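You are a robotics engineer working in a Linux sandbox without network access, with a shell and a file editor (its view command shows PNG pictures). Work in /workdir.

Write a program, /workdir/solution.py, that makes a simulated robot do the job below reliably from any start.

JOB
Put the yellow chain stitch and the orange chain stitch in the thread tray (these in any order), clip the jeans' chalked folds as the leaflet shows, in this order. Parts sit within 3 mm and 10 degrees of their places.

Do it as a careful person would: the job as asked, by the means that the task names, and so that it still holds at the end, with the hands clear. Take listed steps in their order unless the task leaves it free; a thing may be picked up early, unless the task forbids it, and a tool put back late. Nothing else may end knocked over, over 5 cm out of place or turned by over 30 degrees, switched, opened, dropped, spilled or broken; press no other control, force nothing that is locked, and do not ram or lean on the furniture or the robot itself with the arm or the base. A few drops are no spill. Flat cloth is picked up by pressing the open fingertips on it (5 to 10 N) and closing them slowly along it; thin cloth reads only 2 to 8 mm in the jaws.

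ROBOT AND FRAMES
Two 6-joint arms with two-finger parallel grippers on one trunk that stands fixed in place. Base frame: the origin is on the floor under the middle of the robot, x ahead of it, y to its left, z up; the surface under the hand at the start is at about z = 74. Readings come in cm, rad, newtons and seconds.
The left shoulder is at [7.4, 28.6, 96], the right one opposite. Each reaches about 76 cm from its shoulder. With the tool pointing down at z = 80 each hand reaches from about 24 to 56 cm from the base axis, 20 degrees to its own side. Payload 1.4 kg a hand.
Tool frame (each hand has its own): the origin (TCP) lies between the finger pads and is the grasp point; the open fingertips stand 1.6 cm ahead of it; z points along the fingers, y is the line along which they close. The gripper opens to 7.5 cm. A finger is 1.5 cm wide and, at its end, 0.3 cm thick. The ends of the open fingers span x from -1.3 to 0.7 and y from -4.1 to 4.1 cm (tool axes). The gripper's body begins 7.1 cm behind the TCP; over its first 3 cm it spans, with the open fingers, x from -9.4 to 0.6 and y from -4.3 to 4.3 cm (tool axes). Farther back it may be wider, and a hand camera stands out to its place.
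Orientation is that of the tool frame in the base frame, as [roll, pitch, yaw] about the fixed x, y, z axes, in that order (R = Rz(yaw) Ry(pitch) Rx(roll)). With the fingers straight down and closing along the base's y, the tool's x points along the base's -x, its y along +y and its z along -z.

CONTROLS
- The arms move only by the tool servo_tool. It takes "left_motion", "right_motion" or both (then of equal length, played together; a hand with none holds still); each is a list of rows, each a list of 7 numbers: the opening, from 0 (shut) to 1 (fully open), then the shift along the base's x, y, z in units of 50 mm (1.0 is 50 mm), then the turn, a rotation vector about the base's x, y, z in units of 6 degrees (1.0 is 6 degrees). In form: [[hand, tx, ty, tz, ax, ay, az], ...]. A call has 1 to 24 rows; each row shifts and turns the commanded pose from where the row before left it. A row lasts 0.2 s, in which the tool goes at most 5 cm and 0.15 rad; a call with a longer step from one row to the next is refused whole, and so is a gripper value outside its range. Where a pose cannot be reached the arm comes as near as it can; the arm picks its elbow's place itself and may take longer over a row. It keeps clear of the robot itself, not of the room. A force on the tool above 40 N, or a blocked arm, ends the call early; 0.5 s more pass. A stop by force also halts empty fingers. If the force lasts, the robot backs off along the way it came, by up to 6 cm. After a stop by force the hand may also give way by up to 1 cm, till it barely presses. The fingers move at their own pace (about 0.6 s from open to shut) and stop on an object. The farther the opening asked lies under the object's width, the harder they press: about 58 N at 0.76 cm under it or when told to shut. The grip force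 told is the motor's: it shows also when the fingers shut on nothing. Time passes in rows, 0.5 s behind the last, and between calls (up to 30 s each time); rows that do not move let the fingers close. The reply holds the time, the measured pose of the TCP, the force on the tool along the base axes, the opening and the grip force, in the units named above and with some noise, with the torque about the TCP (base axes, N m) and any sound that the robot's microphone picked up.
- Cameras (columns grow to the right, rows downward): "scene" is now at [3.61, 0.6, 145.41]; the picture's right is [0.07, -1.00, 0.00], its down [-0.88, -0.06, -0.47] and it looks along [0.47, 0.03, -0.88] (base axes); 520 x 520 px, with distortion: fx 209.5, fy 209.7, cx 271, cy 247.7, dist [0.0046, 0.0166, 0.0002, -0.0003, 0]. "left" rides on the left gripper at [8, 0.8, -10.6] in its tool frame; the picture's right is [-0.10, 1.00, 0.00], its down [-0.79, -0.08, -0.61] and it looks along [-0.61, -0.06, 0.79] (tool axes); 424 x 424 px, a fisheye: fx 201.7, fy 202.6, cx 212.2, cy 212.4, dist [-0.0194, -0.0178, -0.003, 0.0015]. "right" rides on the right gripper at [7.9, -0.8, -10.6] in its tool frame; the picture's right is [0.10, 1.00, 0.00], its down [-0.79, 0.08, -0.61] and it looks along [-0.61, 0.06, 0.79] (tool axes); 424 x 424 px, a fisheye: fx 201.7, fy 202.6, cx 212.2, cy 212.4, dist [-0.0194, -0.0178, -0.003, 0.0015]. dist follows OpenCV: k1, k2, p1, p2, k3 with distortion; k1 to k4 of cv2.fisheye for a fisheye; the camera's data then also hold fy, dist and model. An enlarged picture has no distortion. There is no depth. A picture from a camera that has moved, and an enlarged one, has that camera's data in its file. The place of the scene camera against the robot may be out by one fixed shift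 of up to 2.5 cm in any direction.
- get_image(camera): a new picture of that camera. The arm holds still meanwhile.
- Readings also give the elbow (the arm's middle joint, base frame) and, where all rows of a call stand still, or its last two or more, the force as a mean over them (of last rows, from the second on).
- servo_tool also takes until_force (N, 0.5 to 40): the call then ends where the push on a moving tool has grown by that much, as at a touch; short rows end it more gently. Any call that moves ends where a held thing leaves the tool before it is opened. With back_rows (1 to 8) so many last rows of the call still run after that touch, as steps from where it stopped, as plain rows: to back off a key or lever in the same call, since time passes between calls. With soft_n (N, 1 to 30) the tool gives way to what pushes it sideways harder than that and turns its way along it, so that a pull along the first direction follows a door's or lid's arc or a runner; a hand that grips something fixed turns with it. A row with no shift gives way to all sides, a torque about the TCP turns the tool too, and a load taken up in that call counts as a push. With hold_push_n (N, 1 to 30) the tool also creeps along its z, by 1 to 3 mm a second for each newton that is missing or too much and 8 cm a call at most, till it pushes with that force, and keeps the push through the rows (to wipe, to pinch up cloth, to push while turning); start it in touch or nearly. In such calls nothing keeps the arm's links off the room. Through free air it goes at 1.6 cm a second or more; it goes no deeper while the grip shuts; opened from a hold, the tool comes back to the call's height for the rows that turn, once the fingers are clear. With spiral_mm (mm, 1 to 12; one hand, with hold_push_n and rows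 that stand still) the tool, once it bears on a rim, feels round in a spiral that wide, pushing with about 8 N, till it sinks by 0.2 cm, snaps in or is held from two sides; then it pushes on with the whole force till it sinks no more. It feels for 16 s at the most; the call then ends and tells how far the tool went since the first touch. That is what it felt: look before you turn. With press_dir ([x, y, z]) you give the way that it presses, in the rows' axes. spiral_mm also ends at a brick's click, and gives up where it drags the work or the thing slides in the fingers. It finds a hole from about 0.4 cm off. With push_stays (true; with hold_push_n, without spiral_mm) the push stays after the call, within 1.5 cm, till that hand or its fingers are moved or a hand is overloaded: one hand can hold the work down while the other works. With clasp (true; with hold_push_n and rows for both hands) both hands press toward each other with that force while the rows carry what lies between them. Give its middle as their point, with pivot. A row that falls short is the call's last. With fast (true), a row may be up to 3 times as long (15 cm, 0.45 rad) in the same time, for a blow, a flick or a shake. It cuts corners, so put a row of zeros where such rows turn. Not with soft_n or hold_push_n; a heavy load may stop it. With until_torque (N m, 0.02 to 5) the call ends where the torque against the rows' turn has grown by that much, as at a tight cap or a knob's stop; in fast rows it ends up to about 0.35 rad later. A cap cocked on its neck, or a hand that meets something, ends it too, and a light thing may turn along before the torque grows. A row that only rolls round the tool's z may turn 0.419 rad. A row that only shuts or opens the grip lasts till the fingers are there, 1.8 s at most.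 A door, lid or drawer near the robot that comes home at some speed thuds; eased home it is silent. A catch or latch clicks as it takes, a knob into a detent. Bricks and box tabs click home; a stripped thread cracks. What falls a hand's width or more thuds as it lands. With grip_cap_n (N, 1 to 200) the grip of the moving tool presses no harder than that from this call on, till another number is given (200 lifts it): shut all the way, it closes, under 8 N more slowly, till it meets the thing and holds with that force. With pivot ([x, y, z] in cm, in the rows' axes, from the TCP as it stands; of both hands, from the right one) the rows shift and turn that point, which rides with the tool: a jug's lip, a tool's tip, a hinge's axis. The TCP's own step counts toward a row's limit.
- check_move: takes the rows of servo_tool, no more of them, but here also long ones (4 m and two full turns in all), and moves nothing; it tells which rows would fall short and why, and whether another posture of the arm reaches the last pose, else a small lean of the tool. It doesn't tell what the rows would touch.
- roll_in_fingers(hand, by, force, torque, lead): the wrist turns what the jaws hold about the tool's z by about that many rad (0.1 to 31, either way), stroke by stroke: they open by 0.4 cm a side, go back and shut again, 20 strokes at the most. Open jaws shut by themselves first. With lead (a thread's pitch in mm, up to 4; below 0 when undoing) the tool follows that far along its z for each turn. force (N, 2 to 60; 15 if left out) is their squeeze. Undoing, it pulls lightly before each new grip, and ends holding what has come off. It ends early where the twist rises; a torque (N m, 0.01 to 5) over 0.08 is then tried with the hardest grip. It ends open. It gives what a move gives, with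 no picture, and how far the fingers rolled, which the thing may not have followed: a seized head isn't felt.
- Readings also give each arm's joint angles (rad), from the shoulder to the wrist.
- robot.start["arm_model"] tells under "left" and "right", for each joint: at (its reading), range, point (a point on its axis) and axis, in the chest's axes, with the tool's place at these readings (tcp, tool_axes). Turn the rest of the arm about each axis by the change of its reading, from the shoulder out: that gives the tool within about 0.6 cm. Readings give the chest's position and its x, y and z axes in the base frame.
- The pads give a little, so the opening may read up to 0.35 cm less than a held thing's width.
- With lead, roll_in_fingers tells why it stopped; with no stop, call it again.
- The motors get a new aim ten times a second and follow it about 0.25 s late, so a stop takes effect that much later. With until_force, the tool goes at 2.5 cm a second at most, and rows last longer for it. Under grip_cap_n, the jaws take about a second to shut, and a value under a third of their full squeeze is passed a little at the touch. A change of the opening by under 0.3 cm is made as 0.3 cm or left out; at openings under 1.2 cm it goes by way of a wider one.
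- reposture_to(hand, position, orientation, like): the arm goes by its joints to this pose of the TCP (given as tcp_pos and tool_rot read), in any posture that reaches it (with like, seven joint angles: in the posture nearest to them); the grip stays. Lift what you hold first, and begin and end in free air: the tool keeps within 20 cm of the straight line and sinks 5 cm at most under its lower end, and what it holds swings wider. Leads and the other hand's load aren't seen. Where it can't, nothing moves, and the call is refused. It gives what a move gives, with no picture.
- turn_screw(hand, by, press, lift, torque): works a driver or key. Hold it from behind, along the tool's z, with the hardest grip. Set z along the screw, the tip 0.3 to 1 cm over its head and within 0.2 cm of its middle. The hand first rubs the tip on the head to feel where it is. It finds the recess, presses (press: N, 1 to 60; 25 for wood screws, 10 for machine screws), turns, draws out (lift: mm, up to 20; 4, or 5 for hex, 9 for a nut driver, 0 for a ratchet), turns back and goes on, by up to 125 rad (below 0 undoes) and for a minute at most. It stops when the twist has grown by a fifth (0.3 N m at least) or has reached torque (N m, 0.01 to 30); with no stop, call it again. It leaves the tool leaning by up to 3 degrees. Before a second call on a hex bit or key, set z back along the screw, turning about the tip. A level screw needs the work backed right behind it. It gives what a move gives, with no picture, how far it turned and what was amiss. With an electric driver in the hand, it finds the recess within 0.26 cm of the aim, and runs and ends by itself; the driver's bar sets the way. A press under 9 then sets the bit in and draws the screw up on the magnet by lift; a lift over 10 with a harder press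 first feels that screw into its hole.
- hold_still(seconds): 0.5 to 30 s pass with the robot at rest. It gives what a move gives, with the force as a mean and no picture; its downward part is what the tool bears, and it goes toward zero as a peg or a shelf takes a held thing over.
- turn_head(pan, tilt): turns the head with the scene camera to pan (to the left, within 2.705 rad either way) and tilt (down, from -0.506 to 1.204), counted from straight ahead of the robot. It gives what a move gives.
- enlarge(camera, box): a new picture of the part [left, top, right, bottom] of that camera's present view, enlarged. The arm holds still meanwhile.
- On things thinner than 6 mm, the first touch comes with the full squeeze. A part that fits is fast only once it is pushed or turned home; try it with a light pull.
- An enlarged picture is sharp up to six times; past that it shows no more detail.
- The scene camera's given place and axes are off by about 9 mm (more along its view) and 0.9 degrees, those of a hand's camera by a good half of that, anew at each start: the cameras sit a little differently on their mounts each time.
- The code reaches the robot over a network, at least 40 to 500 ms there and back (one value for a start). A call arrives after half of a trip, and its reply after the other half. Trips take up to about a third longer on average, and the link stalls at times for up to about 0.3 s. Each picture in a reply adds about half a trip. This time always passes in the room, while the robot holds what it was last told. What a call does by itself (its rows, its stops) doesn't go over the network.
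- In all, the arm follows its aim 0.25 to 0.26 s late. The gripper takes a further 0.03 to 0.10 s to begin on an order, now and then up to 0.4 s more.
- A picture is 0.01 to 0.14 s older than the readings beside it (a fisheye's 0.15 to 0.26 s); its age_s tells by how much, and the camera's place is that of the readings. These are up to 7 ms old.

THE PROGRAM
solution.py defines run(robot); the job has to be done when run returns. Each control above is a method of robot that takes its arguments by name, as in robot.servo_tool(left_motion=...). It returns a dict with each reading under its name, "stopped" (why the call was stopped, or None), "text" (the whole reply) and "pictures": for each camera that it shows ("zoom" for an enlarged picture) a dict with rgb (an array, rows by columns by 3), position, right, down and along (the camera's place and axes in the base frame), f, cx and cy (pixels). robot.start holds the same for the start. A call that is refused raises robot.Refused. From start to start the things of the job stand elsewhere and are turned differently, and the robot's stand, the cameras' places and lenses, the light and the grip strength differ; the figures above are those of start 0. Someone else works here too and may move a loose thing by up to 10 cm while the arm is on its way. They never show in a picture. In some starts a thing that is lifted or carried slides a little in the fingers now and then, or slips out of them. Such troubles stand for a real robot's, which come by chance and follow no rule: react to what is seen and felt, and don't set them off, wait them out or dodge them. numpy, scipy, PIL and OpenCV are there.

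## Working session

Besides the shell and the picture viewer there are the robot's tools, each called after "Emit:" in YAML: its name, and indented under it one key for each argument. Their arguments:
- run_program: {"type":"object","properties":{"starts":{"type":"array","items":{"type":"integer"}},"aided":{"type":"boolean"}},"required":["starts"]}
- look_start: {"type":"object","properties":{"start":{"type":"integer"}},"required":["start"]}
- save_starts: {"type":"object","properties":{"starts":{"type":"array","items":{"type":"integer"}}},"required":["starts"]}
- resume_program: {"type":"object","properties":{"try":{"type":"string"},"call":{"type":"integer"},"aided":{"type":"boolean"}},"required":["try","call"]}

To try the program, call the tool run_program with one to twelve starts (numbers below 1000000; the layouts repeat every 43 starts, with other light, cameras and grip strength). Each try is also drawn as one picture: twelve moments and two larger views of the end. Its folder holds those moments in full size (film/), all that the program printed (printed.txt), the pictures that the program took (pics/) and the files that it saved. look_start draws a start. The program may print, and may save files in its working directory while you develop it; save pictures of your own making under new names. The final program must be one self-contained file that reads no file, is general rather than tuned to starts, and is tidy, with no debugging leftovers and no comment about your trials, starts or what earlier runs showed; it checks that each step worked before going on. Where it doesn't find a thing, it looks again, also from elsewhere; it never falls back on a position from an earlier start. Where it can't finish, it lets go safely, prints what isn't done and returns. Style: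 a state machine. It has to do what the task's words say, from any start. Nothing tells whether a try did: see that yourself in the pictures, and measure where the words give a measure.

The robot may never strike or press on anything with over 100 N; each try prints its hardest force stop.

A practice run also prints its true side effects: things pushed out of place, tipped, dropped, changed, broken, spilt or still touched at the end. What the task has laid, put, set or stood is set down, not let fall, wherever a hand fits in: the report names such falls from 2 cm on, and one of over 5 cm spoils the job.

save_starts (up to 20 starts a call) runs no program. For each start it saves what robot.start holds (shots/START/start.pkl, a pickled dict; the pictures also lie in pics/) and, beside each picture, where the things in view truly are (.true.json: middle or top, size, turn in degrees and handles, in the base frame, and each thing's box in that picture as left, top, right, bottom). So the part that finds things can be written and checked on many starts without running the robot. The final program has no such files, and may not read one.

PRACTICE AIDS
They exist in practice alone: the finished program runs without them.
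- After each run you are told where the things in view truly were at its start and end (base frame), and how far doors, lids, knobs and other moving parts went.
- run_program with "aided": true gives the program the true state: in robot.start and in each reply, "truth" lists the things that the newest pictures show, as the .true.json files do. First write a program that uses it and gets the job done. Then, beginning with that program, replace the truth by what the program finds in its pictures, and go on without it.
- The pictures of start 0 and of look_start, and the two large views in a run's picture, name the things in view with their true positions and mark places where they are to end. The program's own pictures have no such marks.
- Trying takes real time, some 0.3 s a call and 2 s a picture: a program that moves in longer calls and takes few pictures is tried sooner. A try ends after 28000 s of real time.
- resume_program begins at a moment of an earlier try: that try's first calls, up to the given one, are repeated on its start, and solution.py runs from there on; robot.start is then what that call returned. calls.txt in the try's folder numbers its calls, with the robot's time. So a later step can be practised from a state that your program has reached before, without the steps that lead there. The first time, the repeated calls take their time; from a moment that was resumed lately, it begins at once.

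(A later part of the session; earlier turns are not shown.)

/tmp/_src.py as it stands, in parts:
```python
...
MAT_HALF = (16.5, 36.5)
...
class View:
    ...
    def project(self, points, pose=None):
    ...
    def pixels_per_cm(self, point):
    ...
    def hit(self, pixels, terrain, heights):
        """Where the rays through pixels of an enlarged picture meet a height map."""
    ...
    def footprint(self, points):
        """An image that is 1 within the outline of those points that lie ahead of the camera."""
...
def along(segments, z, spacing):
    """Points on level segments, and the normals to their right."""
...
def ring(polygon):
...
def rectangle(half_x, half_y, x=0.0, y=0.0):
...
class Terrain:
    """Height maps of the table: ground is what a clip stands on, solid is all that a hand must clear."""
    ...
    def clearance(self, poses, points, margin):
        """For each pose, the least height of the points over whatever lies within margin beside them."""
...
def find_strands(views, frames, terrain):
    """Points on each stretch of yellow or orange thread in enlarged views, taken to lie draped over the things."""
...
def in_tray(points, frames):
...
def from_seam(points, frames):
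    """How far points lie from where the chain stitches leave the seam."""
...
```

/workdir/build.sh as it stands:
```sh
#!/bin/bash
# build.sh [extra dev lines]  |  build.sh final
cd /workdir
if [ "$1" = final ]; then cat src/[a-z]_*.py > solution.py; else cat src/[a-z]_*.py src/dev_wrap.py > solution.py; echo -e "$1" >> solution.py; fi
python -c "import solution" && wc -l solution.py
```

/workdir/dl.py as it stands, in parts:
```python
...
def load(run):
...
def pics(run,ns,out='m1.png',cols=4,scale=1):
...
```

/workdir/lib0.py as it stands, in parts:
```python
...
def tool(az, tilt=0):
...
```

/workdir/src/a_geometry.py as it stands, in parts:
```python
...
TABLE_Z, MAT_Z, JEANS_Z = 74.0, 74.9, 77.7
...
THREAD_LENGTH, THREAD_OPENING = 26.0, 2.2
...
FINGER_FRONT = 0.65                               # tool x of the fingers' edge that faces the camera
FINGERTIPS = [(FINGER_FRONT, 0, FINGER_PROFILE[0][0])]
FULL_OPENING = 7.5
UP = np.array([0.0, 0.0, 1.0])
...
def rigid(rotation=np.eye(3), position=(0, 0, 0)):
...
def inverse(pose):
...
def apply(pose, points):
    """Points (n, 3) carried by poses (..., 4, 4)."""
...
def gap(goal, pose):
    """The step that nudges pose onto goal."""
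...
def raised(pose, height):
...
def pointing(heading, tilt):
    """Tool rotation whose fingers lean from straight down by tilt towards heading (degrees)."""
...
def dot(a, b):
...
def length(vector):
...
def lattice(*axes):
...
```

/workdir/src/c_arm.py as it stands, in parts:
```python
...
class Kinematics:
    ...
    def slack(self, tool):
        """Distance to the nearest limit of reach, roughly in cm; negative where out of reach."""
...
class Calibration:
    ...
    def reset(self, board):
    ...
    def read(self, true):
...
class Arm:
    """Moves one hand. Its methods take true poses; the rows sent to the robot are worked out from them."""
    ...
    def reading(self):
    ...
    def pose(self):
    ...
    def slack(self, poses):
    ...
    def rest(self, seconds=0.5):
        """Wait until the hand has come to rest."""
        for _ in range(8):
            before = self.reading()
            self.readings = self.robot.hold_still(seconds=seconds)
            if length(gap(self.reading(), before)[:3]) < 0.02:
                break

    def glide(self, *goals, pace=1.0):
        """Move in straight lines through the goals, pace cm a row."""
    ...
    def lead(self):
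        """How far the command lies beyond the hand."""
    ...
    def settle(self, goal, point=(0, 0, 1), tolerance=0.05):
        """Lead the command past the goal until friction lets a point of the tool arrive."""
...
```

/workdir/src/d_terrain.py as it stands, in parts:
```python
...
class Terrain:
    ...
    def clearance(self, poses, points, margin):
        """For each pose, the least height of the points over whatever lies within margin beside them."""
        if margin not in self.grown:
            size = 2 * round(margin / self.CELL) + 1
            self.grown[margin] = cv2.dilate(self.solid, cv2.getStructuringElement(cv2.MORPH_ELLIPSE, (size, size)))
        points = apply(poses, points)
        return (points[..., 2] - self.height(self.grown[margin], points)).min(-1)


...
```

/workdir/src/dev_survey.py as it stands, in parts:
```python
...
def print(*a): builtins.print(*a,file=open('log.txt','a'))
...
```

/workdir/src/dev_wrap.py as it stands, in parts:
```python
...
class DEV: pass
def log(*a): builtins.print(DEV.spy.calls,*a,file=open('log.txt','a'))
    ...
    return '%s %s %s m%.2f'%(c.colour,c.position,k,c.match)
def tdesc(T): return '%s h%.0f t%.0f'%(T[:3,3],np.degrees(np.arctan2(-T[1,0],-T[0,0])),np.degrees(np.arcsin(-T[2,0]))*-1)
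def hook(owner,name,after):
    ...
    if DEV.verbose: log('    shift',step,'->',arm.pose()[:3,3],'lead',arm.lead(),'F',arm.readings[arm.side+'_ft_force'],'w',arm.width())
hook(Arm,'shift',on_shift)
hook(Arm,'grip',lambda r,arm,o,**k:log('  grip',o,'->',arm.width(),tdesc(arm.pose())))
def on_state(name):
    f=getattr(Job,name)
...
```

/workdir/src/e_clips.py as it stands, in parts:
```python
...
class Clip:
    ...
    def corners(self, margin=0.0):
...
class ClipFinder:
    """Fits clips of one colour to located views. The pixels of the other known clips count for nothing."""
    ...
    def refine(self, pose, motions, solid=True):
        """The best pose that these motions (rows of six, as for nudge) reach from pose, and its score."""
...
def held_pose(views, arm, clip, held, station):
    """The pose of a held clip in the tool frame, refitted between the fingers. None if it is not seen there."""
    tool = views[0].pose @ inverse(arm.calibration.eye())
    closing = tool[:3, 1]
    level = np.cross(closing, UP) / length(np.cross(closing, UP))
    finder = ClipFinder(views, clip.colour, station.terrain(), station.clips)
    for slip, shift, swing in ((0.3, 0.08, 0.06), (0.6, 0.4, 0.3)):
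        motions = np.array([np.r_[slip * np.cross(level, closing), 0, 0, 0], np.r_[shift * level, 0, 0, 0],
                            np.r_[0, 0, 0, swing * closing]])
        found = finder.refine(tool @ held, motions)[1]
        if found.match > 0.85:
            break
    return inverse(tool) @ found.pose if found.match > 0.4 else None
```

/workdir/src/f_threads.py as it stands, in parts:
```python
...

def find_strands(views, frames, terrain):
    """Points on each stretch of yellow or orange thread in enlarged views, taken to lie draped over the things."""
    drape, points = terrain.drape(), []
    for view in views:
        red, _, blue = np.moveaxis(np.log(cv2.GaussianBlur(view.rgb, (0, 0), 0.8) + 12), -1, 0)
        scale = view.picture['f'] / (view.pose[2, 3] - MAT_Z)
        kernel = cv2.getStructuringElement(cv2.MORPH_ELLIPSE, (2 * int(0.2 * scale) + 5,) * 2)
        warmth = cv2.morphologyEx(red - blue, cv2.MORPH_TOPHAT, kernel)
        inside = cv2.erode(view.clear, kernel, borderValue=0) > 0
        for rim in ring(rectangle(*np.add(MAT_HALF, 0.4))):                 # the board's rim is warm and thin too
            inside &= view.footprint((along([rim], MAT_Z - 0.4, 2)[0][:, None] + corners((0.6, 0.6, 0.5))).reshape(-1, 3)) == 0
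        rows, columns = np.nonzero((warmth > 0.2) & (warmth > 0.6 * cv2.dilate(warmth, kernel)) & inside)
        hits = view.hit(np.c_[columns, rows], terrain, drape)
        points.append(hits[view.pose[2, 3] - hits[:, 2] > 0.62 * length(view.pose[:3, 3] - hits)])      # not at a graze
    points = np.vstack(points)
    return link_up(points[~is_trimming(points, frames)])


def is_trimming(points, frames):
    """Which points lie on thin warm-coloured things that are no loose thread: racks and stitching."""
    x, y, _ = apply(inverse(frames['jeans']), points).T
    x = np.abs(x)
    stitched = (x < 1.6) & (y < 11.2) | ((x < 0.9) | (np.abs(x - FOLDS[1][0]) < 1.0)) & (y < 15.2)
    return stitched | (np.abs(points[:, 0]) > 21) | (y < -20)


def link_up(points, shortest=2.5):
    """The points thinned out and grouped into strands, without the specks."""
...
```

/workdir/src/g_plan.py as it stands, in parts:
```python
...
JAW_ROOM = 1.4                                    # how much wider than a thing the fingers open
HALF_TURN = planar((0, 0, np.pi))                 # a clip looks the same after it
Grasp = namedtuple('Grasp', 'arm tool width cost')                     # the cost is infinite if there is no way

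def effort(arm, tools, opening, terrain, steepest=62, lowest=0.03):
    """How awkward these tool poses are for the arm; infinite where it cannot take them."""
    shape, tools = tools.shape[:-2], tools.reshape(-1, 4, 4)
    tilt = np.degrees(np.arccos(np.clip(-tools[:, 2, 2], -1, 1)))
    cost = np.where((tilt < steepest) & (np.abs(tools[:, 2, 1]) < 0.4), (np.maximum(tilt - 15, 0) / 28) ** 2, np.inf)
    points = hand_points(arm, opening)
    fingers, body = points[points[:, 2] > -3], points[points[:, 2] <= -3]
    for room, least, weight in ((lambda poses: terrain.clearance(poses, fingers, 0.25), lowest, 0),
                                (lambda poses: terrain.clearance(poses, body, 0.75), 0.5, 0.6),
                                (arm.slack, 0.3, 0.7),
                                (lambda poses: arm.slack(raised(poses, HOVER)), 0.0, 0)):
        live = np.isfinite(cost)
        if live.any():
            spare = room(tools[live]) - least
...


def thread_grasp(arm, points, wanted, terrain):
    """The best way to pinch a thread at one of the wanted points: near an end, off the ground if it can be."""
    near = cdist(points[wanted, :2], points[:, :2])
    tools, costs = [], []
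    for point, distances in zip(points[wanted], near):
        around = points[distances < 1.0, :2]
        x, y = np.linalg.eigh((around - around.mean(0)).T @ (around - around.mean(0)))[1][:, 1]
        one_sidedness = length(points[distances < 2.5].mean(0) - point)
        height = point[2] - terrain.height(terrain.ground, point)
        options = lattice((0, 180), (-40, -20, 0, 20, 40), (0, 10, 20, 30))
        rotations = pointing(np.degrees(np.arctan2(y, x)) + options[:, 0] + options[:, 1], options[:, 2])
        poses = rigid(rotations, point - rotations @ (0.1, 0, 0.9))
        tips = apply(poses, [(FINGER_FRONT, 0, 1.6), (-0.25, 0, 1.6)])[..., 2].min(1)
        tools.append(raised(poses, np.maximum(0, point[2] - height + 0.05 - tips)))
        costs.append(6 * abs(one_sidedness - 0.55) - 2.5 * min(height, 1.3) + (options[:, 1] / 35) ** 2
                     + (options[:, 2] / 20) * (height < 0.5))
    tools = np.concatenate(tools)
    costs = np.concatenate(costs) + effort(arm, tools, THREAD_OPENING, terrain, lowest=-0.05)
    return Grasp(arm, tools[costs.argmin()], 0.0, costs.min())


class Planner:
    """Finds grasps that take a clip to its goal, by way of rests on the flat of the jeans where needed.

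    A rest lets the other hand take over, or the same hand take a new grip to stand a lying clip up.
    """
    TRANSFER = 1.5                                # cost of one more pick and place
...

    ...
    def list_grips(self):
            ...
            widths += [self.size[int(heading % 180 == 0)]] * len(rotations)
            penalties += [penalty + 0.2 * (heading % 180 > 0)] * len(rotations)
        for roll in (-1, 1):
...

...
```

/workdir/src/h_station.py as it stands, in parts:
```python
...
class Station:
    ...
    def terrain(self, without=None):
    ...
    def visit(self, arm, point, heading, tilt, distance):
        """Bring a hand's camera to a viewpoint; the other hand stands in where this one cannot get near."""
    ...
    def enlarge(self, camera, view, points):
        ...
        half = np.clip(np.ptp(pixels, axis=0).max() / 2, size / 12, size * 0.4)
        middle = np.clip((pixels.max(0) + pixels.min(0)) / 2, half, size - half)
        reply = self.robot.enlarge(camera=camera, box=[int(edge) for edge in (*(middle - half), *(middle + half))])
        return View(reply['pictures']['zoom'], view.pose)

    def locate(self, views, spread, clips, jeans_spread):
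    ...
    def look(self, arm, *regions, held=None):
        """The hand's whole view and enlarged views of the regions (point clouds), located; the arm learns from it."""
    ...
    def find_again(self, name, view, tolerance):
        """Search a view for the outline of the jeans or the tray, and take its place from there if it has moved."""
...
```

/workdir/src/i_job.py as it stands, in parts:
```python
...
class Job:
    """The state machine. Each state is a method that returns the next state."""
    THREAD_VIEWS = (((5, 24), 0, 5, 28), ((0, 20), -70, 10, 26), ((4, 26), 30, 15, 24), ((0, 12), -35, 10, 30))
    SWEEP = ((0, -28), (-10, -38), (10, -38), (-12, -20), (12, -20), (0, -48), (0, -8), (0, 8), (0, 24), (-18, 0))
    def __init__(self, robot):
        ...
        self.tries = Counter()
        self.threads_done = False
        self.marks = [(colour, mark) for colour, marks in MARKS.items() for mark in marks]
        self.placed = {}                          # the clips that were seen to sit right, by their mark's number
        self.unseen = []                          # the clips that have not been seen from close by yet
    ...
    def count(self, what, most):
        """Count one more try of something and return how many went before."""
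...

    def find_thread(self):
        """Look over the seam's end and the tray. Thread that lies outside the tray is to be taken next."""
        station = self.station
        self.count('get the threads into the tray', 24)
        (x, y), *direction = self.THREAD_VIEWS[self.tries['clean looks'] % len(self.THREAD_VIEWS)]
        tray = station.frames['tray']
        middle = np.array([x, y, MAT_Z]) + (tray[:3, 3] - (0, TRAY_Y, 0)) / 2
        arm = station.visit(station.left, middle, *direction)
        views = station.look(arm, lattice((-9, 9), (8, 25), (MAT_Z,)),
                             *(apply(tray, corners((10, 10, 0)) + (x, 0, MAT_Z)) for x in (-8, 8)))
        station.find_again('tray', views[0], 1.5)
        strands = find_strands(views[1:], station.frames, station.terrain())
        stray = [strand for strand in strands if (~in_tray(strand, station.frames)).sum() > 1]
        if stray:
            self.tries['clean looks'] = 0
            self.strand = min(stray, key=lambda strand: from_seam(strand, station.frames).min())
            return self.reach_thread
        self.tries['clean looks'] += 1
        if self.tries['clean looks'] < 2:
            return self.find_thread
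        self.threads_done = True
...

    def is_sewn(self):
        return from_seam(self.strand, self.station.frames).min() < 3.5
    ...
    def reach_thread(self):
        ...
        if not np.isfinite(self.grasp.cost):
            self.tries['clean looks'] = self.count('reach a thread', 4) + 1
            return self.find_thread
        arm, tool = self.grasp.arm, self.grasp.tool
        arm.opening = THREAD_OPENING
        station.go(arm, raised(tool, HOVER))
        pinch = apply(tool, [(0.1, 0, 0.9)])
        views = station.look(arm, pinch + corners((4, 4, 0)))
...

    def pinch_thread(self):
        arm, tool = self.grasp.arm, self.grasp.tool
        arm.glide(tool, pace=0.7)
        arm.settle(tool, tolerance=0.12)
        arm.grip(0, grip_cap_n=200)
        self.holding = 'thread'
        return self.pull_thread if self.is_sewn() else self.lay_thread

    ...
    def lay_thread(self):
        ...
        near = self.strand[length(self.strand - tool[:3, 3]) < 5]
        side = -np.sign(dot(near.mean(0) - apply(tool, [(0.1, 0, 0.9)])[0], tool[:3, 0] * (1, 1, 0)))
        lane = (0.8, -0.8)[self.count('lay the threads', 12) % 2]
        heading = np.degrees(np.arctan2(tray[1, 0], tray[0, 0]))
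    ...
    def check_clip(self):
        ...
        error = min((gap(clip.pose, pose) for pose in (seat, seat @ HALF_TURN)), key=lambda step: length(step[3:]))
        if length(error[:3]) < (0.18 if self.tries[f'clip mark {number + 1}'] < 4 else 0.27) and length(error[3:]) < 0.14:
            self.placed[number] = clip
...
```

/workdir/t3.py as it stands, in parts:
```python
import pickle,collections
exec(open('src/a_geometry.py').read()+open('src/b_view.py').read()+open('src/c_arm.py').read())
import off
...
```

View /workdir/m1.png

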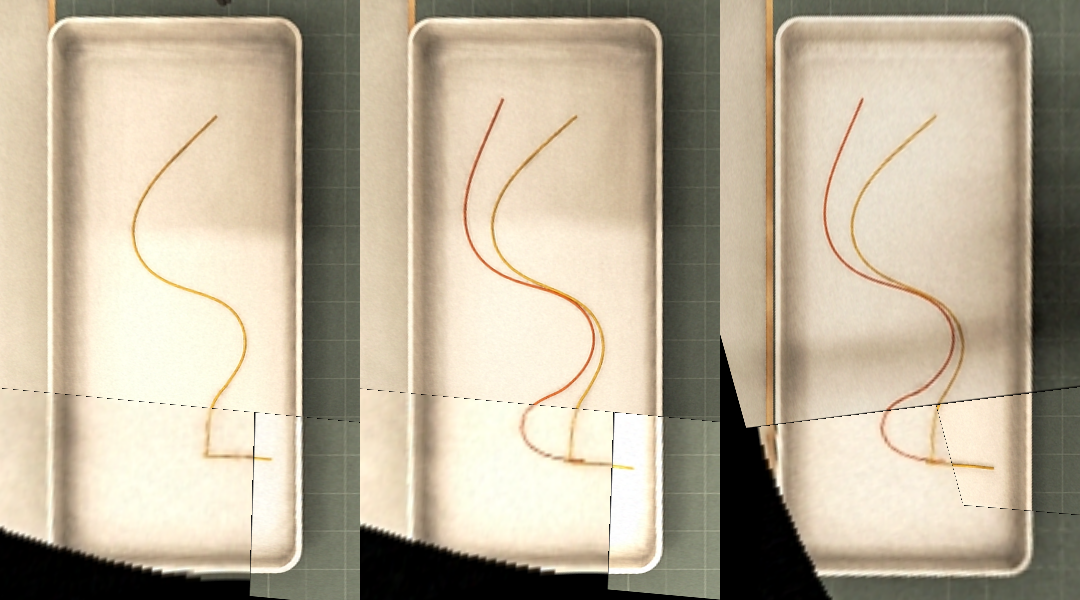

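```bash
cd /workdir; cat > ed.py <<'EOF'
def ed(f,*pairs):
    f='/workdir/src/'+f;s=open(f).read()
    for a,b in zip(pairs[::2],pairs[1::2]):
        assert s.count(a)==1,(s.count(a),a)
        s=s.replace(a,b)
    open(f,'w').write(s)
def between(f,a,b,new):
    f='/workdir/src/'+f;s=open(f).read();assert s.count(a)==1,a
    i=s.index(a);j=s.index(b,i+1) if b else len(s)
    open(f,'w').write(s[:i]+new+s[j:])
EOF
python - <<'EOF'
from ed import *
ed('c_arm.py','''        """Wait until the hand has come to rest."""''','''        """Wait in free air until the hand has come to rest. Later moves count from where it is then."""''',
'''[:3]) < 0.02:
                break
''','''[:3]) < 0.02:
                break
        self.command = self.reading()
''')
ed('h_station.py','''        middle = np.clip((pixels.max(0) + pixels.min(0)) / 2, half, size - half)
''','''        middle = np.clip((pixels.max(0) + pixels.min(0)) / 2, half, size - half)
        while view.fisheye and length(np.abs(middle - size / 2) + half) > 0.55 * size:       # stay within the lens's circle
            middle, half = middle + 0.02 * (size / 2 - middle), max(0.98 * half, size / 12)
''')
between('g_plan.py','def thread_grasp','class Planner','''def thread_grasp(arm, points, wanted, terrain):
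    """The best way to pinch a thread at one of the wanted points: near an end, off the ground if it can be.

    The longer part of the thread always leaves the fingers on the side away from the camera.
    """
    tools, costs = [], []
    options = lattice(np.arange(-45, 46, 15), np.arange(0, 46, 7.5))
    for point in points[wanted]:
        distances = length(points - point)
        around = points[distances < 1.2, :2]
        course = np.linalg.eigh((around - around.mean(0)).T @ (around - around.mean(0)))[1][:, 1]
        longer_side = points[distances < 3].mean(0) - point
        height = point[2] - terrain.height(terrain.ground, point)
        for x, y in (course, -course):
            rotations = pointing(np.degrees(np.arctan2(y, x)) + options[:, 0], options[:, 1])
            poses = rigid(rotations, point - rotations @ PINCH)
            tips = apply(poses, [(FINGER_FRONT, 0, 1.6), (-0.25, 0, 1.6)])[..., 2].min(1)
            tools.append(raised(poses, np.maximum(0, point[2] - height + 0.05 - tips)))
            costs.append(4 * abs(length(longer_side) - 0.8) - 5 * min(height, 1.0) + (options[:, 0] / 35) ** 2
                         + options[:, 1] / 12 * (height < 0.5) + 6 * (dot(longer_side[:2], np.array([x, y])) < 0))
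    tools = np.concatenate(tools)
    costs = np.concatenate(costs) + effort(arm, tools, THREAD_OPENING, terrain, lowest=-0.05, margin=0)
    return Grasp(arm, tools[costs.argmin()], 0.0, costs.min())


''')
ed('g_plan.py','lowest=0.03):','lowest=0.03, margin=0.25):','terrain.clearance(poses, fingers, 0.25), lowest','terrain.clearance(poses, fingers, margin), lowest',
'HALF_TURN = planar','PINCH = np.array([0.0, 0.0, 0.95])                # where a thread is held in the tool frame\nHALF_TURN = planar',
'penalty + 0.2 * (heading','penalty + 0.9 * (heading')
ed('g_plan.py','''    The longer part of the thread always leaves the fingers on the side away from the camera.''','''    The longer part of the thread had best leave the fingers on the side away from the camera.''')
between('i_job.py','    def find_thread(self):','    def is_sewn','''    def find_thread(self):
        """Look over the seam's end, the tray and their surroundings. Thread outside the tray is to be taken next."""
        station = self.station
        self.count('get the threads into the tray', 40)
        name, (x, y), *direction = self.THREAD_VIEWS[self.clean_looks % len(self.THREAD_VIEWS)]
        middle = apply(station.frames[name], [(x, y, MAT_Z)])[0]
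        arm = station.visit(station.left, middle, *direction)
        views = station.look(arm, *(middle + corners((9, 9, 0)) + (x, 0, 0) for x in (-7.5, 7.5)))
        if name == 'tray':
            station.find_again('tray', views[0], 1.5)
        strands = find_strands(views[1:], station.frames, station.terrain())
        stray = [strand for strand in strands if (~in_tray(strand, station.frames)).sum() > 1]
        if stray:
            self.strand = min(stray, key=lambda strand: from_seam(strand, station.frames).min())
            return self.reach_thread
        self.clean_looks += 1
        self.threads_done = self.clean_looks >= len(self.THREAD_VIEWS)
        return self.find_clips if self.threads_done else self.find_thread

''')
ed('i_job.py',"""THREAD_VIEWS = (((5, 24), 0, 5, 28), ((0, 20), -70, 10, 26), ((4, 26), 30, 15, 24), ((0, 12), -35, 10, 30))""",
"""THREAD_VIEWS = (('jeans', (0, 16), -85, 10, 25), ('tray', (0, -1), -85, 0, 26), ('tray', (0, 1), 80, 0, 26))""",
"""        self.threads_done = False
""","""        self.threads_done = False
        self.clean_looks = 0                      # views in a row that showed no thread outside the tray
""",
"""            self.tries['clean looks'] = self.count('reach a thread', 4) + 1
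""","""            self.count('reach a thread', 4)
""",
"""        arm.opening = THREAD_OPENING
""","""        arm.opening, self.clean_looks = THREAD_OPENING, 0
""",
"pinch = apply(tool, [(0.1, 0, 0.9)])","pinch = apply(tool, [PINCH])",
"apply(tool, [(0.1, 0, 0.9)])[0]","apply(tool, [PINCH])[0]",
"""        arm.settle(tool, tolerance=0.12)
""","""        arm.settle(tool, tolerance=0.12)
        if self.station.terrain().clearance(tool, FINGERTIPS, 0) < 0.3:
            arm.shift(-0.6 * UP)                  # the fingertips must bear on the ground to get under a thread
""",
"lane = (0.8, -0.8)[","lane = (1.0, 0.0)[",
"""        if length(error[:3]) < (0.18 if self.tries[f'clip mark {number + 1}'] < 4 else 0.27) and length(error[3:]) < 0.14:""",
"""        tolerance = 0.17 if self.tries[f'clip mark {number + 1}'] < 4 else 0.26
        if length(error[:2]) < tolerance and -0.4 < error[2] < tolerance and length(error[3:]) < 0.14:""")
between('e_clips.py',"    level = np.cross(closing, UP)",None,'''    level = np.cross(closing, UP) / length(np.cross(closing, UP))
    shift, slip = np.r_[level, 0, 0, 0], np.r_[np.cross(level, closing), 0, 0, 0]
    swing = np.r_[np.cross(closing, tool[:3, :3] @ (held[:3, 3] - PINCH)), closing]
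    finder = ClipFinder(views, clip.colour, station.terrain(), station.clips)
    found = finder.refine(tool @ held, np.array([0.1 * shift, 0.02 * swing]))[1]
    if found.match < 0.85 or length(gap(found.pose, tool @ held)[:3]) > 0.22:                # it has slid in the fingers
        found = finder.refine(tool @ held, np.array([0.5 * slip, 0.15 * swing]))[1]
    if found.match < 0.75:
        found = finder.refine(tool @ held, np.array([0.6 * slip, 0.4 * shift, 0.3 * swing]))[1]
    return inverse(tool) @ found.pose if found.match > 0.4 else None
''')
ed('g_plan.py','PINCH = np.array([0.0, 0.0, 0.95])                # where a thread is held in the tool frame\n','')
ed('a_geometry.py','FULL_OPENING = 7.5','PINCH = np.array([0.0, 0.0, 0.95])                # where the fingers hold a thing, in the tool frame\nFULL_OPENING = 7.5')
ed('dev_wrap.py',"hook(Arm,'shift',on_shift)","hook(Arm,'shift',on_shift)\nhook(Arm,'play',lambda r,arm,c,**k:DEV.leads and len(c)>3 and log('      play',len(c),tdesc(arm.pose()),'lead',arm.lead(),'slack %.1f'%arm.kinematics.slack(np.array(c)).min()))\nDEV.leads=False")
EOF
python - <<'EOF'
from dl import *
LOG,views=load('runs/016_start0')
st=pickle.load(open('shots/0/start.pkl','rb'))
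class R: start=st
arm=Arm(R,'left')
for n in (23,35,41):
  e=[e for e in LOG if n in e['n']][0];V=views(e);ter=Terrain(e['frames'],e['base']);arm.calibration.reset(inverse(e['base']))
  for s in find_strands(V[1:],e['frames'],ter):
    d=from_seam(s,e['frames'])
    if d.min()>3.5: continue
    g=thread_grasp(arm,s,d>d.max()-3,ter);T=g.tool
    print(apply(T,[PINCH])[0],'h%.0f t%.0f'%(np.degrees(np.arctan2(-T[1,0],-T[0,0])),-np.degrees(np.arcsin(T[2,0]))),g.cost,s[d.argmax()])
EOF
```

```text
[-2.73 14.75 78.4 ] h-98 t-0 0.6998149182480528 [-3.25 16.45 75.2 ]
[ 3.03 15.87 76.4 ] h-91 t37 -0.5013815809551507 [ 3.27 16.27 75.49]
[ 3.08 16.05 75.95] h-93 t38 0.669864408679878 [ 3.19 16.47 75.2 ]
[ 3.16 15.87 76.4 ] h-89 t38 -0.0901827216811304 [ 3.23 16.49 75.2 ]
```

```bash
cd /workdir; cat > t14.py <<'EOF'
from dl import *
LOG,views=load('runs/016_start0')
st=pickle.load(open('shots/0/start.pkl','rb'))
class R: start=st
arm=Arm(R,'left')
for n in (23,27):
  e=[e for e in LOG if n in e['n']][0];V=views(e);ter=Terrain(e['frames'],e['base']);arm.calibration.reset(inverse(e['base']))
  for s in find_strands(V[1:],e['frames'],ter)[:1]:
    d=from_seam(s,e['frames'])
    for k in np.argsort(-d)[:14]:
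      g=thread_grasp(arm,s,np.arange(len(s))==k,ter);T=g.tool
      print(s[k],apply(T,[PINCH])[0],'h%.0f t%.0f'%(np.degrees(np.arctan2(-T[1,0],-T[0,0])),-np.degrees(np.arcsin(T[2,0]))),'%.1f'%g.cost,ter.height(ter.ground,s[k]))
EOF
python t14.py
```

```text
[-3.25 16.45 75.2 ] [-3.25 16.45 75.8 ] h-90 t22 5.3 74.9
[-3.26 16.28 75.56] [-3.26 16.28 75.84] h-93 t30 2.1 74.9
[-3.24 16.04 76.01] [-3.24 16.04 76.01] h-87 t45 0.9 74.9
[-3.09 15.92 76.08] [-3.09 15.92 76.08] h-87 t45 0.8 74.9
[-3.19 15.8  76.42] [-3.19 15.8  76.42] h64 t-0 inf 74.9
[-3.09 15.78 76.36] [-3.09 15.78 76.36] h64 t-0 inf 74.9
[-3.19 15.5  76.85] [-3.19 15.5  76.85] h65 t-0 inf 74.9
[-3.01 15.53 76.82] [-3.01 15.53 76.82] h65 t-0 inf 74.9
[-2.8  15.44 76.88] [-2.8  15.44 76.88] h64 t-0 inf 74.9
[-3.19 15.31 77.16] [-3.19 15.31 77.16] h67 t-0 inf 74.9
[-2.99 15.3  77.25] [-2.99 15.3  77.25] h66 t-0 inf 74.9
[-2.8  15.28 77.33] [-2.8  15.28 77.33] h67 t-0 inf 74.9
[-3.   15.07 77.61] [-3.   15.07 78.4 ] h-84 t-0 1.3 77.7
[-2.79 15.03 77.69] [-2.79 15.03 78.4 ] h-37 t-0 1.5 77.7
[-3.26 16.49 75.2 ] [-3.26 16.49 75.8 ] h-89 t22 5.4 74.9
[-3.27 16.29 75.52] [-3.27 16.29 75.86] h-81 t38 2.3 74.9
[-3.25 16.04 75.97] [-3.25 16.04 75.97] h-80 t45 0.7 74.9
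[-3.21 15.79 76.39] [-3.21 15.79 76.39] h57 t-0 inf 74.9
[-3.11 15.67 76.48] [-3.11 15.67 76.48] h62 t-0 inf 74.9
[-3.18 15.55 76.8 ] [-3.18 15.55 76.8 ] h66 t-0 inf 74.9
[-3.07 15.51 76.83] [-3.07 15.51 76.83] h65 t-0 inf 74.9
[-3.15 15.35 77.15] [-3.15 15.35 77.15] h67 t-0 inf 74.9
[-3.02 15.29 77.25] [-3.02 15.29 77.25] h67 t-0 inf 74.9
[-2.87 15.13 77.36] [-2.87 15.13 77.36] h68 t-0 inf 74.9
[-2.96 15.06 77.64] [-2.96 15.06 78.48] h-66 t7 1.5 77.7
[-2.83 15.   77.72] [-2.83 15.   78.4 ] h-35 t-0 0.9 77.7
[-2.91 14.82 77.76] [-2.91 14.82 78.4 ] h-36 t-0 0.7 77.7
[-2.78 14.74 77.76] [-2.78 14.74 78.4 ] h-35 t-0 0.8 77.7
```

```bash
cd /workdir; python - <<'EOF'
from ed import *
ed('d_terrain.py','''        """For each pose, the least height of the points over whatever lies within margin beside them."""''',
'''        """For each pose, the least height of the points over what lies within margin beside them.

        A negative margin lets them brush past edges.
        """''','''            size = 2 * round(margin / self.CELL) + 1
            self.grown[margin] = cv2.dilate(self.solid, cv2.getStructuringElement(cv2.MORPH_ELLIPSE, (size, size)))
''','''            kernel = cv2.getStructuringElement(cv2.MORPH_ELLIPSE, (2 * round(abs(margin) / self.CELL) + 1,) * 2)
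            self.grown[margin] = (cv2.dilate if margin > 0 else cv2.erode)(self.solid, kernel)
''')
ed('g_plan.py','lowest=-0.05, margin=0)','lowest=-0.05, margin=-0.25)','- 5 * min(height, 1.0)','- 7 * min(height, 1.0)')
EOF
python t14.py | grep -v inf; ./build.sh "DEV.verbose=True\nDEV.leads=True"
```

```text
[-3.25 16.45 75.2 ] [-3.25 16.45 75.8 ] h-75 t22 4.5 74.9
[-3.26 16.28 75.56] [-3.26 16.28 75.84] h-78 t30 0.5 74.9
[-3.24 16.04 76.01] [-3.24 16.04 76.01] h-87 t30 -2.2 74.9
[-3.09 15.92 76.08] [-3.09 15.92 76.08] h-87 t38 -2.0 74.9
[-3.19 15.8  76.42] [-3.19 15.8  76.42] h-86 t30 -3.1 74.9
[-3.09 15.78 76.36] [-3.09 15.78 76.36] h-86 t30 -3.1 74.9
[-3.   15.07 77.61] [-3.   15.07 78.4 ] h-84 t-0 1.5 77.7
[-2.79 15.03 77.69] [-2.79 15.03 78.4 ] h-37 t-0 1.5 77.7
[-3.26 16.49 75.2 ] [-3.26 16.49 75.8 ] h-89 t22 4.8 74.9
[-3.27 16.29 75.52] [-3.27 16.29 75.84] h-81 t30 0.7 74.9
[-3.25 16.04 75.97] [-3.25 16.04 75.97] h-95 t30 -2.2 74.9
[-3.21 15.79 76.39] [-3.21 15.79 76.39] h-93 t30 -3.4 74.9
[-3.11 15.67 76.48] [-3.11 15.67 76.48] h-88 t38 -3.2 74.9
[-2.96 15.06 77.64] [-2.96 15.06 78.48] h-66 t7 1.6 77.7
[-2.83 15.   77.72] [-2.83 15.   78.4 ] h-35 t-0 0.9 77.7
[-2.91 14.82 77.76] [-2.91 14.82 78.4 ] h-36 t-0 0.6 77.7
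[-2.78 14.74 77.76] [-2.78 14.74 78.4 ] h-35 t-0 0.7 77.7
1755 solution.py
```

Emit:
run_program:
  starts: [0]
  aided: true

```text
start 0: the program ran to its end; ended at 499 s after 415 calls; force stops 0; side effects: none; picture: runs/017_start0/film.png
truly, at the start (base frame, cm): yellow chain stitch middle [39.1, 11.1, 77.5]; tray top [40.5, 36.0, 75.3], turned 0.0 degrees; orange chain stitch middle [41.9, 11.1, 77.5]; red fold clip middle [30.5, -19.0, 77.2], turned 0.0 degrees; red fold clip middle [35.5, -19.0, 77.2], turned 0.0 degrees; red fold clip middle [40.5, -19.0, 77.2], turned 0.0 degrees; red fold clip middle [45.5, -19.0, 77.2], turned 0.0 degrees; red fold clip middle [50.5, -19.0, 77.2], turned 0.0 degrees; green dart clip middle [36.1, -32.9, 74.6], turned 22.0 degrees; green dart clip middle [27.4, -29.3, 76.7], turned 57.0 degrees; green dart clip middle [37.9, -23.7, 76.7], turned -175.0 degrees; green dart clip middle [39.3, -34.8, 75.8], turned -157.0 degrees; jeans on the padded form middle [40.5, 4.5, 77.2], turned -90.0 degrees; unpicking board middle [40.5, 6.0, 75.0], turned -90.0 degrees; thread tray middle [40.5, 36.0, 76.0], turned 0.0 degrees
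truly, at the end (base frame, cm): yellow chain stitch middle [39.1, 11.1, 77.5]; tray top [40.5, 36.0, 75.3], turned 0.0 degrees; orange chain stitch middle [41.9, 11.1, 77.5]; red fold clip middle [30.5, -19.0, 77.2], turned 0.0 degrees; red fold clip middle [35.5, -19.0, 77.2], turned 0.0 degrees; red fold clip middle [40.5, -19.0, 77.2], turned 0.0 degrees; red fold clip middle [45.5, -19.0, 77.2], turned 0.0 degrees; red fold clip middle [50.5, -19.0, 77.2], turned 0.0 degrees; green dart clip middle [36.1, -32.9, 74.6], turned 22.0 degrees; green dart clip middle [27.4, -29.3, 76.7], turned 57.0 degrees; green dart clip middle [37.9, -23.7, 76.7], turned -175.0 degrees; green dart clip middle [39.3, -34.8, 75.8], turned -157.0 degrees; thread tray middle [40.5, 36.0, 76.0], turned 0.0 degrees
Stopping: could not get the threads into the tray
Not done: the chain stitches are not both in the thread tray.
Not done: no red clip sits right at the mark at x = 0.0, y = 12.0 cm.
Not done: no red clip sits right at the mark at x = 0.0, y = 7.8 cm.
Not done: no red clip sits right at the mark at x = 0.0, y = 3.6 cm.
Not done: no red clip sits right at the mark at x = 0.0, y = -0.6 cm.
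Not done: no red clip sits right at the mark at x = 0.0, y = -4.8 cm.
Not done: no green clip sits right at the mark at x = 7.8, y = 12.2 cm.
Not done: no green clip sits right at the mark at x = 7.8, y = 7.3 cm.
Not done: no green clip sits right at the mark at x = -7.8, y = 12.2 cm.
Not done: no green clip sits right at the mark at x = -7.8, y = 7.3 cm.
```

```bash
cd /workdir; sed -n 20,50p runs/017_start0/log.txt | cut -c1-200; python - <<'EOF'
from dl import *
pics('runs/017_start0',[23,24,25,26],cols=4,scale=.9)
EOF
```

```text
40       play 25 [-2.14 17.88 85.51] h39 t-25 lead [0.06 0.12 0.22] slack 9.8
43   look left pics [18, 19] OK pred [-0.1  -0.04 -0.04 -0.04 -0.05 -0.24] jeans [ 0.    0.02 -0.01] tries 1
44       play 16 [-3.64  9.22 85.51] h-19 t-30 lead [-0.03 -0.1  -0.07] slack 11.3
47   look left pics [20, 21] OK pred [-0.09  0.11 -0.1   0.35 -0.05  0.13] jeans [ 0.    0.03 -0.02] tries 1
47 find_thread t=80
48       play 19 [-0.28 17.12 88.99] h-90 t-10 lead [ 0.09  0.17 -0.15] slack 7.8
52   look left pics [22, 23, 24] OK pred [-0.   -0.06 -0.03 -0.   -0.08 -0.21] jeans [ 0.    0.03 -0.01] tries 1
52   strands n56 out56 [-3.2 11.3 75.2]..[-1.  16.5 78.4] n56 out56 [ 1.  11.3 75.2]..[ 3.4 16.5 78.4]
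52 reach_thread t=88
53       play 7 [ 3.28 16.32 80.92] h-95 t-30 lead [-0.17 -0.07 -0.17] slack 7.1
56   look left pics [25, 26] OK pred [ 0.01 -0.05 -0.06  0.04  0.22 -0.14] jeans [ 0.    0.02 -0.01] tries 1
56   strands
56   grasp left [ 3.11 16.25 77.24] h-95 t-30 w 0.0 cost -3.5 cpu 0.3
56 find_thread t=93
57       play 7 [-0.17 17.23 88.41] h-90 t-10 lead [-0.01  0.05  0.43] slack 7.3
61   look left pics [27, 28, 29] OK pred [-0.02  0.05 -0.05 -0.03 -0.03  0.08] jeans [ 0.    0.02 -0.01] tries 1
61   strands n57 out57 [-3.2 11.3 75.2]..[-1.  16.5 78.4] n56 out56 [ 1.  11.3 75.2]..[ 3.4 16.5 78.4]
61 reach_thread t=98
62       play 7 [-3.07 16.21 81.1 ] h-90 t-30 lead [ 0.01  0.07 -0.38] slack 8.2
65   look left pics [30, 31] OK pred [ 0.08  0.03 -0.01 -0.    0.07 -0.1 ] jeans [ 0.    0.02 -0.01] tries 1
65   strands
65   grasp left [-3.06 16.27 77.22] h-90 t-30 w 0.0 cost -4.1 cpu 0.3
65 find_thread t=102
66       play 7 [-0.36 17.46 88.44] h-90 t-10 lead [ 0.19 -0.18  0.39] slack 7.8
70   look left pics [32, 33, 34] OK pred [ 0.01  0.02 -0.03 -0.05  0.04 -0.  ] jeans [ 0.    0.02 -0.01] tries 1
70   strands n58 out58 [-3.4 11.3 75.2]..[-1.  16.6 78.4] n57 out57 [ 1.  11.3 75.2]..[ 3.4 16.5 78.4]
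70 reach_thread t=107
71       play 7 [-3.16 16.22 80.92] h-84 t-30 lead [-0.1   0.05 -0.21] slack 8.4
74   look left pics [35, 36] OK pred [ 0.03 -0.02  0.02  0.04  0.01 -0.11] jeans [-0.    0.01 -0.  ] tries 1
74   strands
74   grasp left [-3.26 16.27 77.2 ] h-84 t-30 w 0.0 cost -4.1 cpu 0.3
```

View /workdir/m1.png

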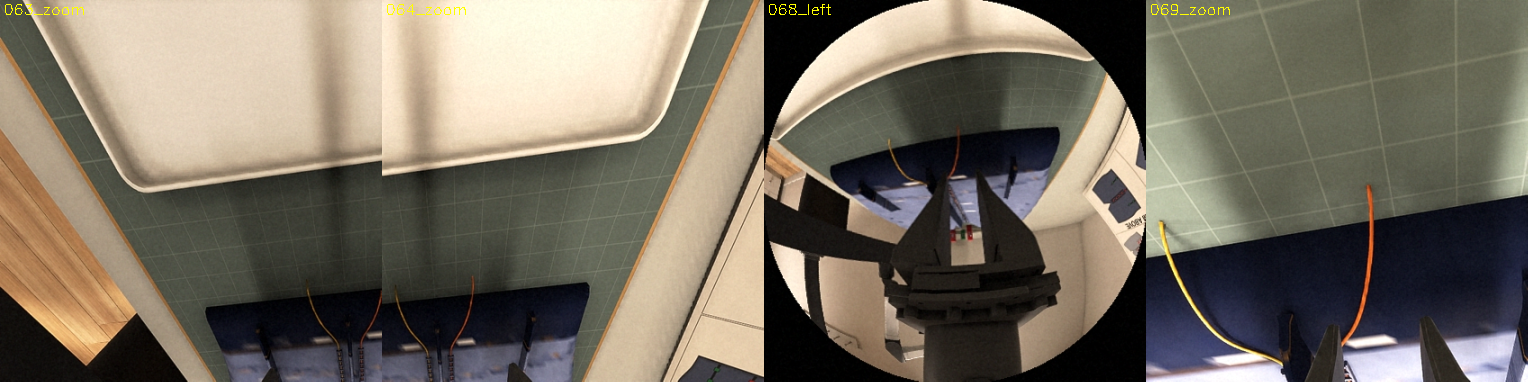

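```bash
cd /workdir; python - <<'EOF'
from ed import *
between('f_threads.py','def find_strands','def is_trimming','''def thread_pixels(view, scale):
    """The pixels on thin yellow or orange lines in an enlarged view of about scale pixels a cm."""
    red, _, blue = np.moveaxis(np.log(cv2.GaussianBlur(view.rgb, (0, 0), 0.8) + 12), -1, 0)
    kernel = cv2.getStructuringElement(cv2.MORPH_ELLIPSE, (2 * int(0.2 * scale) + 5,) * 2)
    warmth = cv2.morphologyEx(red - blue, cv2.MORPH_TOPHAT, kernel)
    inside = cv2.erode(view.clear, kernel, borderValue=0) > 0
    for rim in ring(rectangle(*np.add(MAT_HALF, 0.4))):                     # the board's rim is such a line too
        inside &= view.footprint((along([rim], MAT_Z - 0.4, 2)[0][:, None] + corners((0.6, 0.6, 0.5))).reshape(-1, 3)) == 0
    return np.argwhere((warmth > 0.2) & (warmth > 0.6 * cv2.dilate(warmth, kernel)) & inside)[:, ::-1]


def shows_thread(view, point):
    scale = view.pixels_per_cm(point)
    return (length(thread_pixels(view, scale) - view.project([point])) < 0.7 * scale).sum() > 0.3 * scale


def find_strands(views, frames, terrain):
    """Points on each stretch of thread in enlarged views, taking it to lie draped over the things."""
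    drape, points = terrain.drape(), []
    for view in views:
        camera = view.pose[:3, 3]
        hits = view.hit(thread_pixels(view, view.picture['f'] / (camera[2] - MAT_Z)), terrain, drape)
        points.append(hits[camera[2] - hits[:, 2] > 0.62 * length(camera - hits)])           # not seen at a graze
    points = np.vstack(points)
    return link_up(points[~is_trimming(points, frames)])


''')
between('i_job.py','        pinch = apply(tool, [PINCH])','    def pinch_thread','''        pinch = self.strand[length(self.strand - apply(tool, [PINCH])).argmin()]
        view = station.look(arm, pinch + corners((3, 3, 0)))[1]
        return self.pinch_thread if shows_thread(view, pinch) else self.find_thread

''')
ed('dev_wrap.py','np.degrees(np.arcsin(-T[2,0]))*-1','np.degrees(np.arcsin(-T[2,0]))')
EOF
python - <<'EOF'
from dl import *
LOG,views=load('runs/017_start0')
for n,p in((26,(3.1,15.8,76.4)),(31,(-3.1,15.8,76.4)),(31,(-4.5,15.8,76.4))):
    e=[e for e in LOG if n in e['n']][0];print(shows_thread(views(e)[1],np.array(p)))
EOF
./build.sh "DEV.verbose=True\nDEV.leads=True\nDEV.stop=lambda j,n:j.tries['get the threads into the tray']>9 or DEV.spy.calls>700"
```

```text
True
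True
False
1764 solution.py
```

Emit:
run_program:
  starts: [0]
  aided: true

```text
start 0: the program ran to its end; ended at 1093 s after 702 calls; force stops 0; side effects: ti clip13 is still touched; picture: runs/018_start0/film.png
truly, at the start (base frame, cm): yellow chain stitch middle [39.1, 11.1, 77.5]; tray top [40.5, 36.0, 75.3], turned 0.0 degrees; orange chain stitch middle [41.9, 11.1, 77.5]; red fold clip middle [30.5, -19.0, 77.2], turned 0.0 degrees; red fold clip middle [35.5, -19.0, 77.2], turned 0.0 degrees; red fold clip middle [40.5, -19.0, 77.2], turned 0.0 degrees; red fold clip middle [45.5, -19.0, 77.2], turned 0.0 degrees; red fold clip middle [50.5, -19.0, 77.2], turned 0.0 degrees; green dart clip middle [36.1, -32.9, 74.6], turned 22.0 degrees; green dart clip middle [27.4, -29.3, 76.7], turned 57.0 degrees; green dart clip middle [37.9, -23.7, 76.7], turned -175.0 degrees; green dart clip middle [39.3, -34.8, 75.8], turned -157.0 degrees; jeans on the padded form middle [40.5, 4.5, 77.2], turned -90.0 degrees; unpicking board middle [40.5, 6.0, 75.0], turned -90.0 degrees; thread tray middle [40.5, 36.0, 76.0], turned 0.0 degrees
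truly, at the end (base frame, cm): red fold clip middle [40.5, 18.1, 80.0], turned 89.0 degrees; red fold clip middle [40.5, 13.9, 80.0], turned 89.0 degrees; red fold clip middle [40.5, 1.3, 80.0], turned 90.0 degrees; red fold clip middle [40.5, 9.7, 80.0], turned 90.0 degrees; red fold clip middle [40.5, 5.5, 80.0], turned 90.0 degrees; green dart clip middle [36.1, -32.9, 74.6], turned 22.0 degrees; green dart clip middle [27.4, -29.3, 76.7], turned 57.0 degrees; green dart clip middle [48.3, 18.3, 79.5], turned -90.0 degrees; green dart clip middle [48.3, 13.5, 81.7], turned -90.0 degrees; jeans on the padded form middle [40.5, 4.5, 77.2], turned -90.0 degrees; unpicking board middle [40.5, 6.0, 75.0], turned -90.0 degrees; thread tray middle [40.5, 36.0, 76.0], turned 0.0 degrees; taking-in leaflet middle [74.5, 18.9, 87.3], turned -77.0 degrees
Not done: no green clip sits right at the mark at x = 7.8, y = 7.3 cm.
Not done: no green clip sits right at the mark at x = -7.8, y = 12.2 cm.
Not done: no green clip sits right at the mark at x = -7.8, y = 7.3 cm.
```

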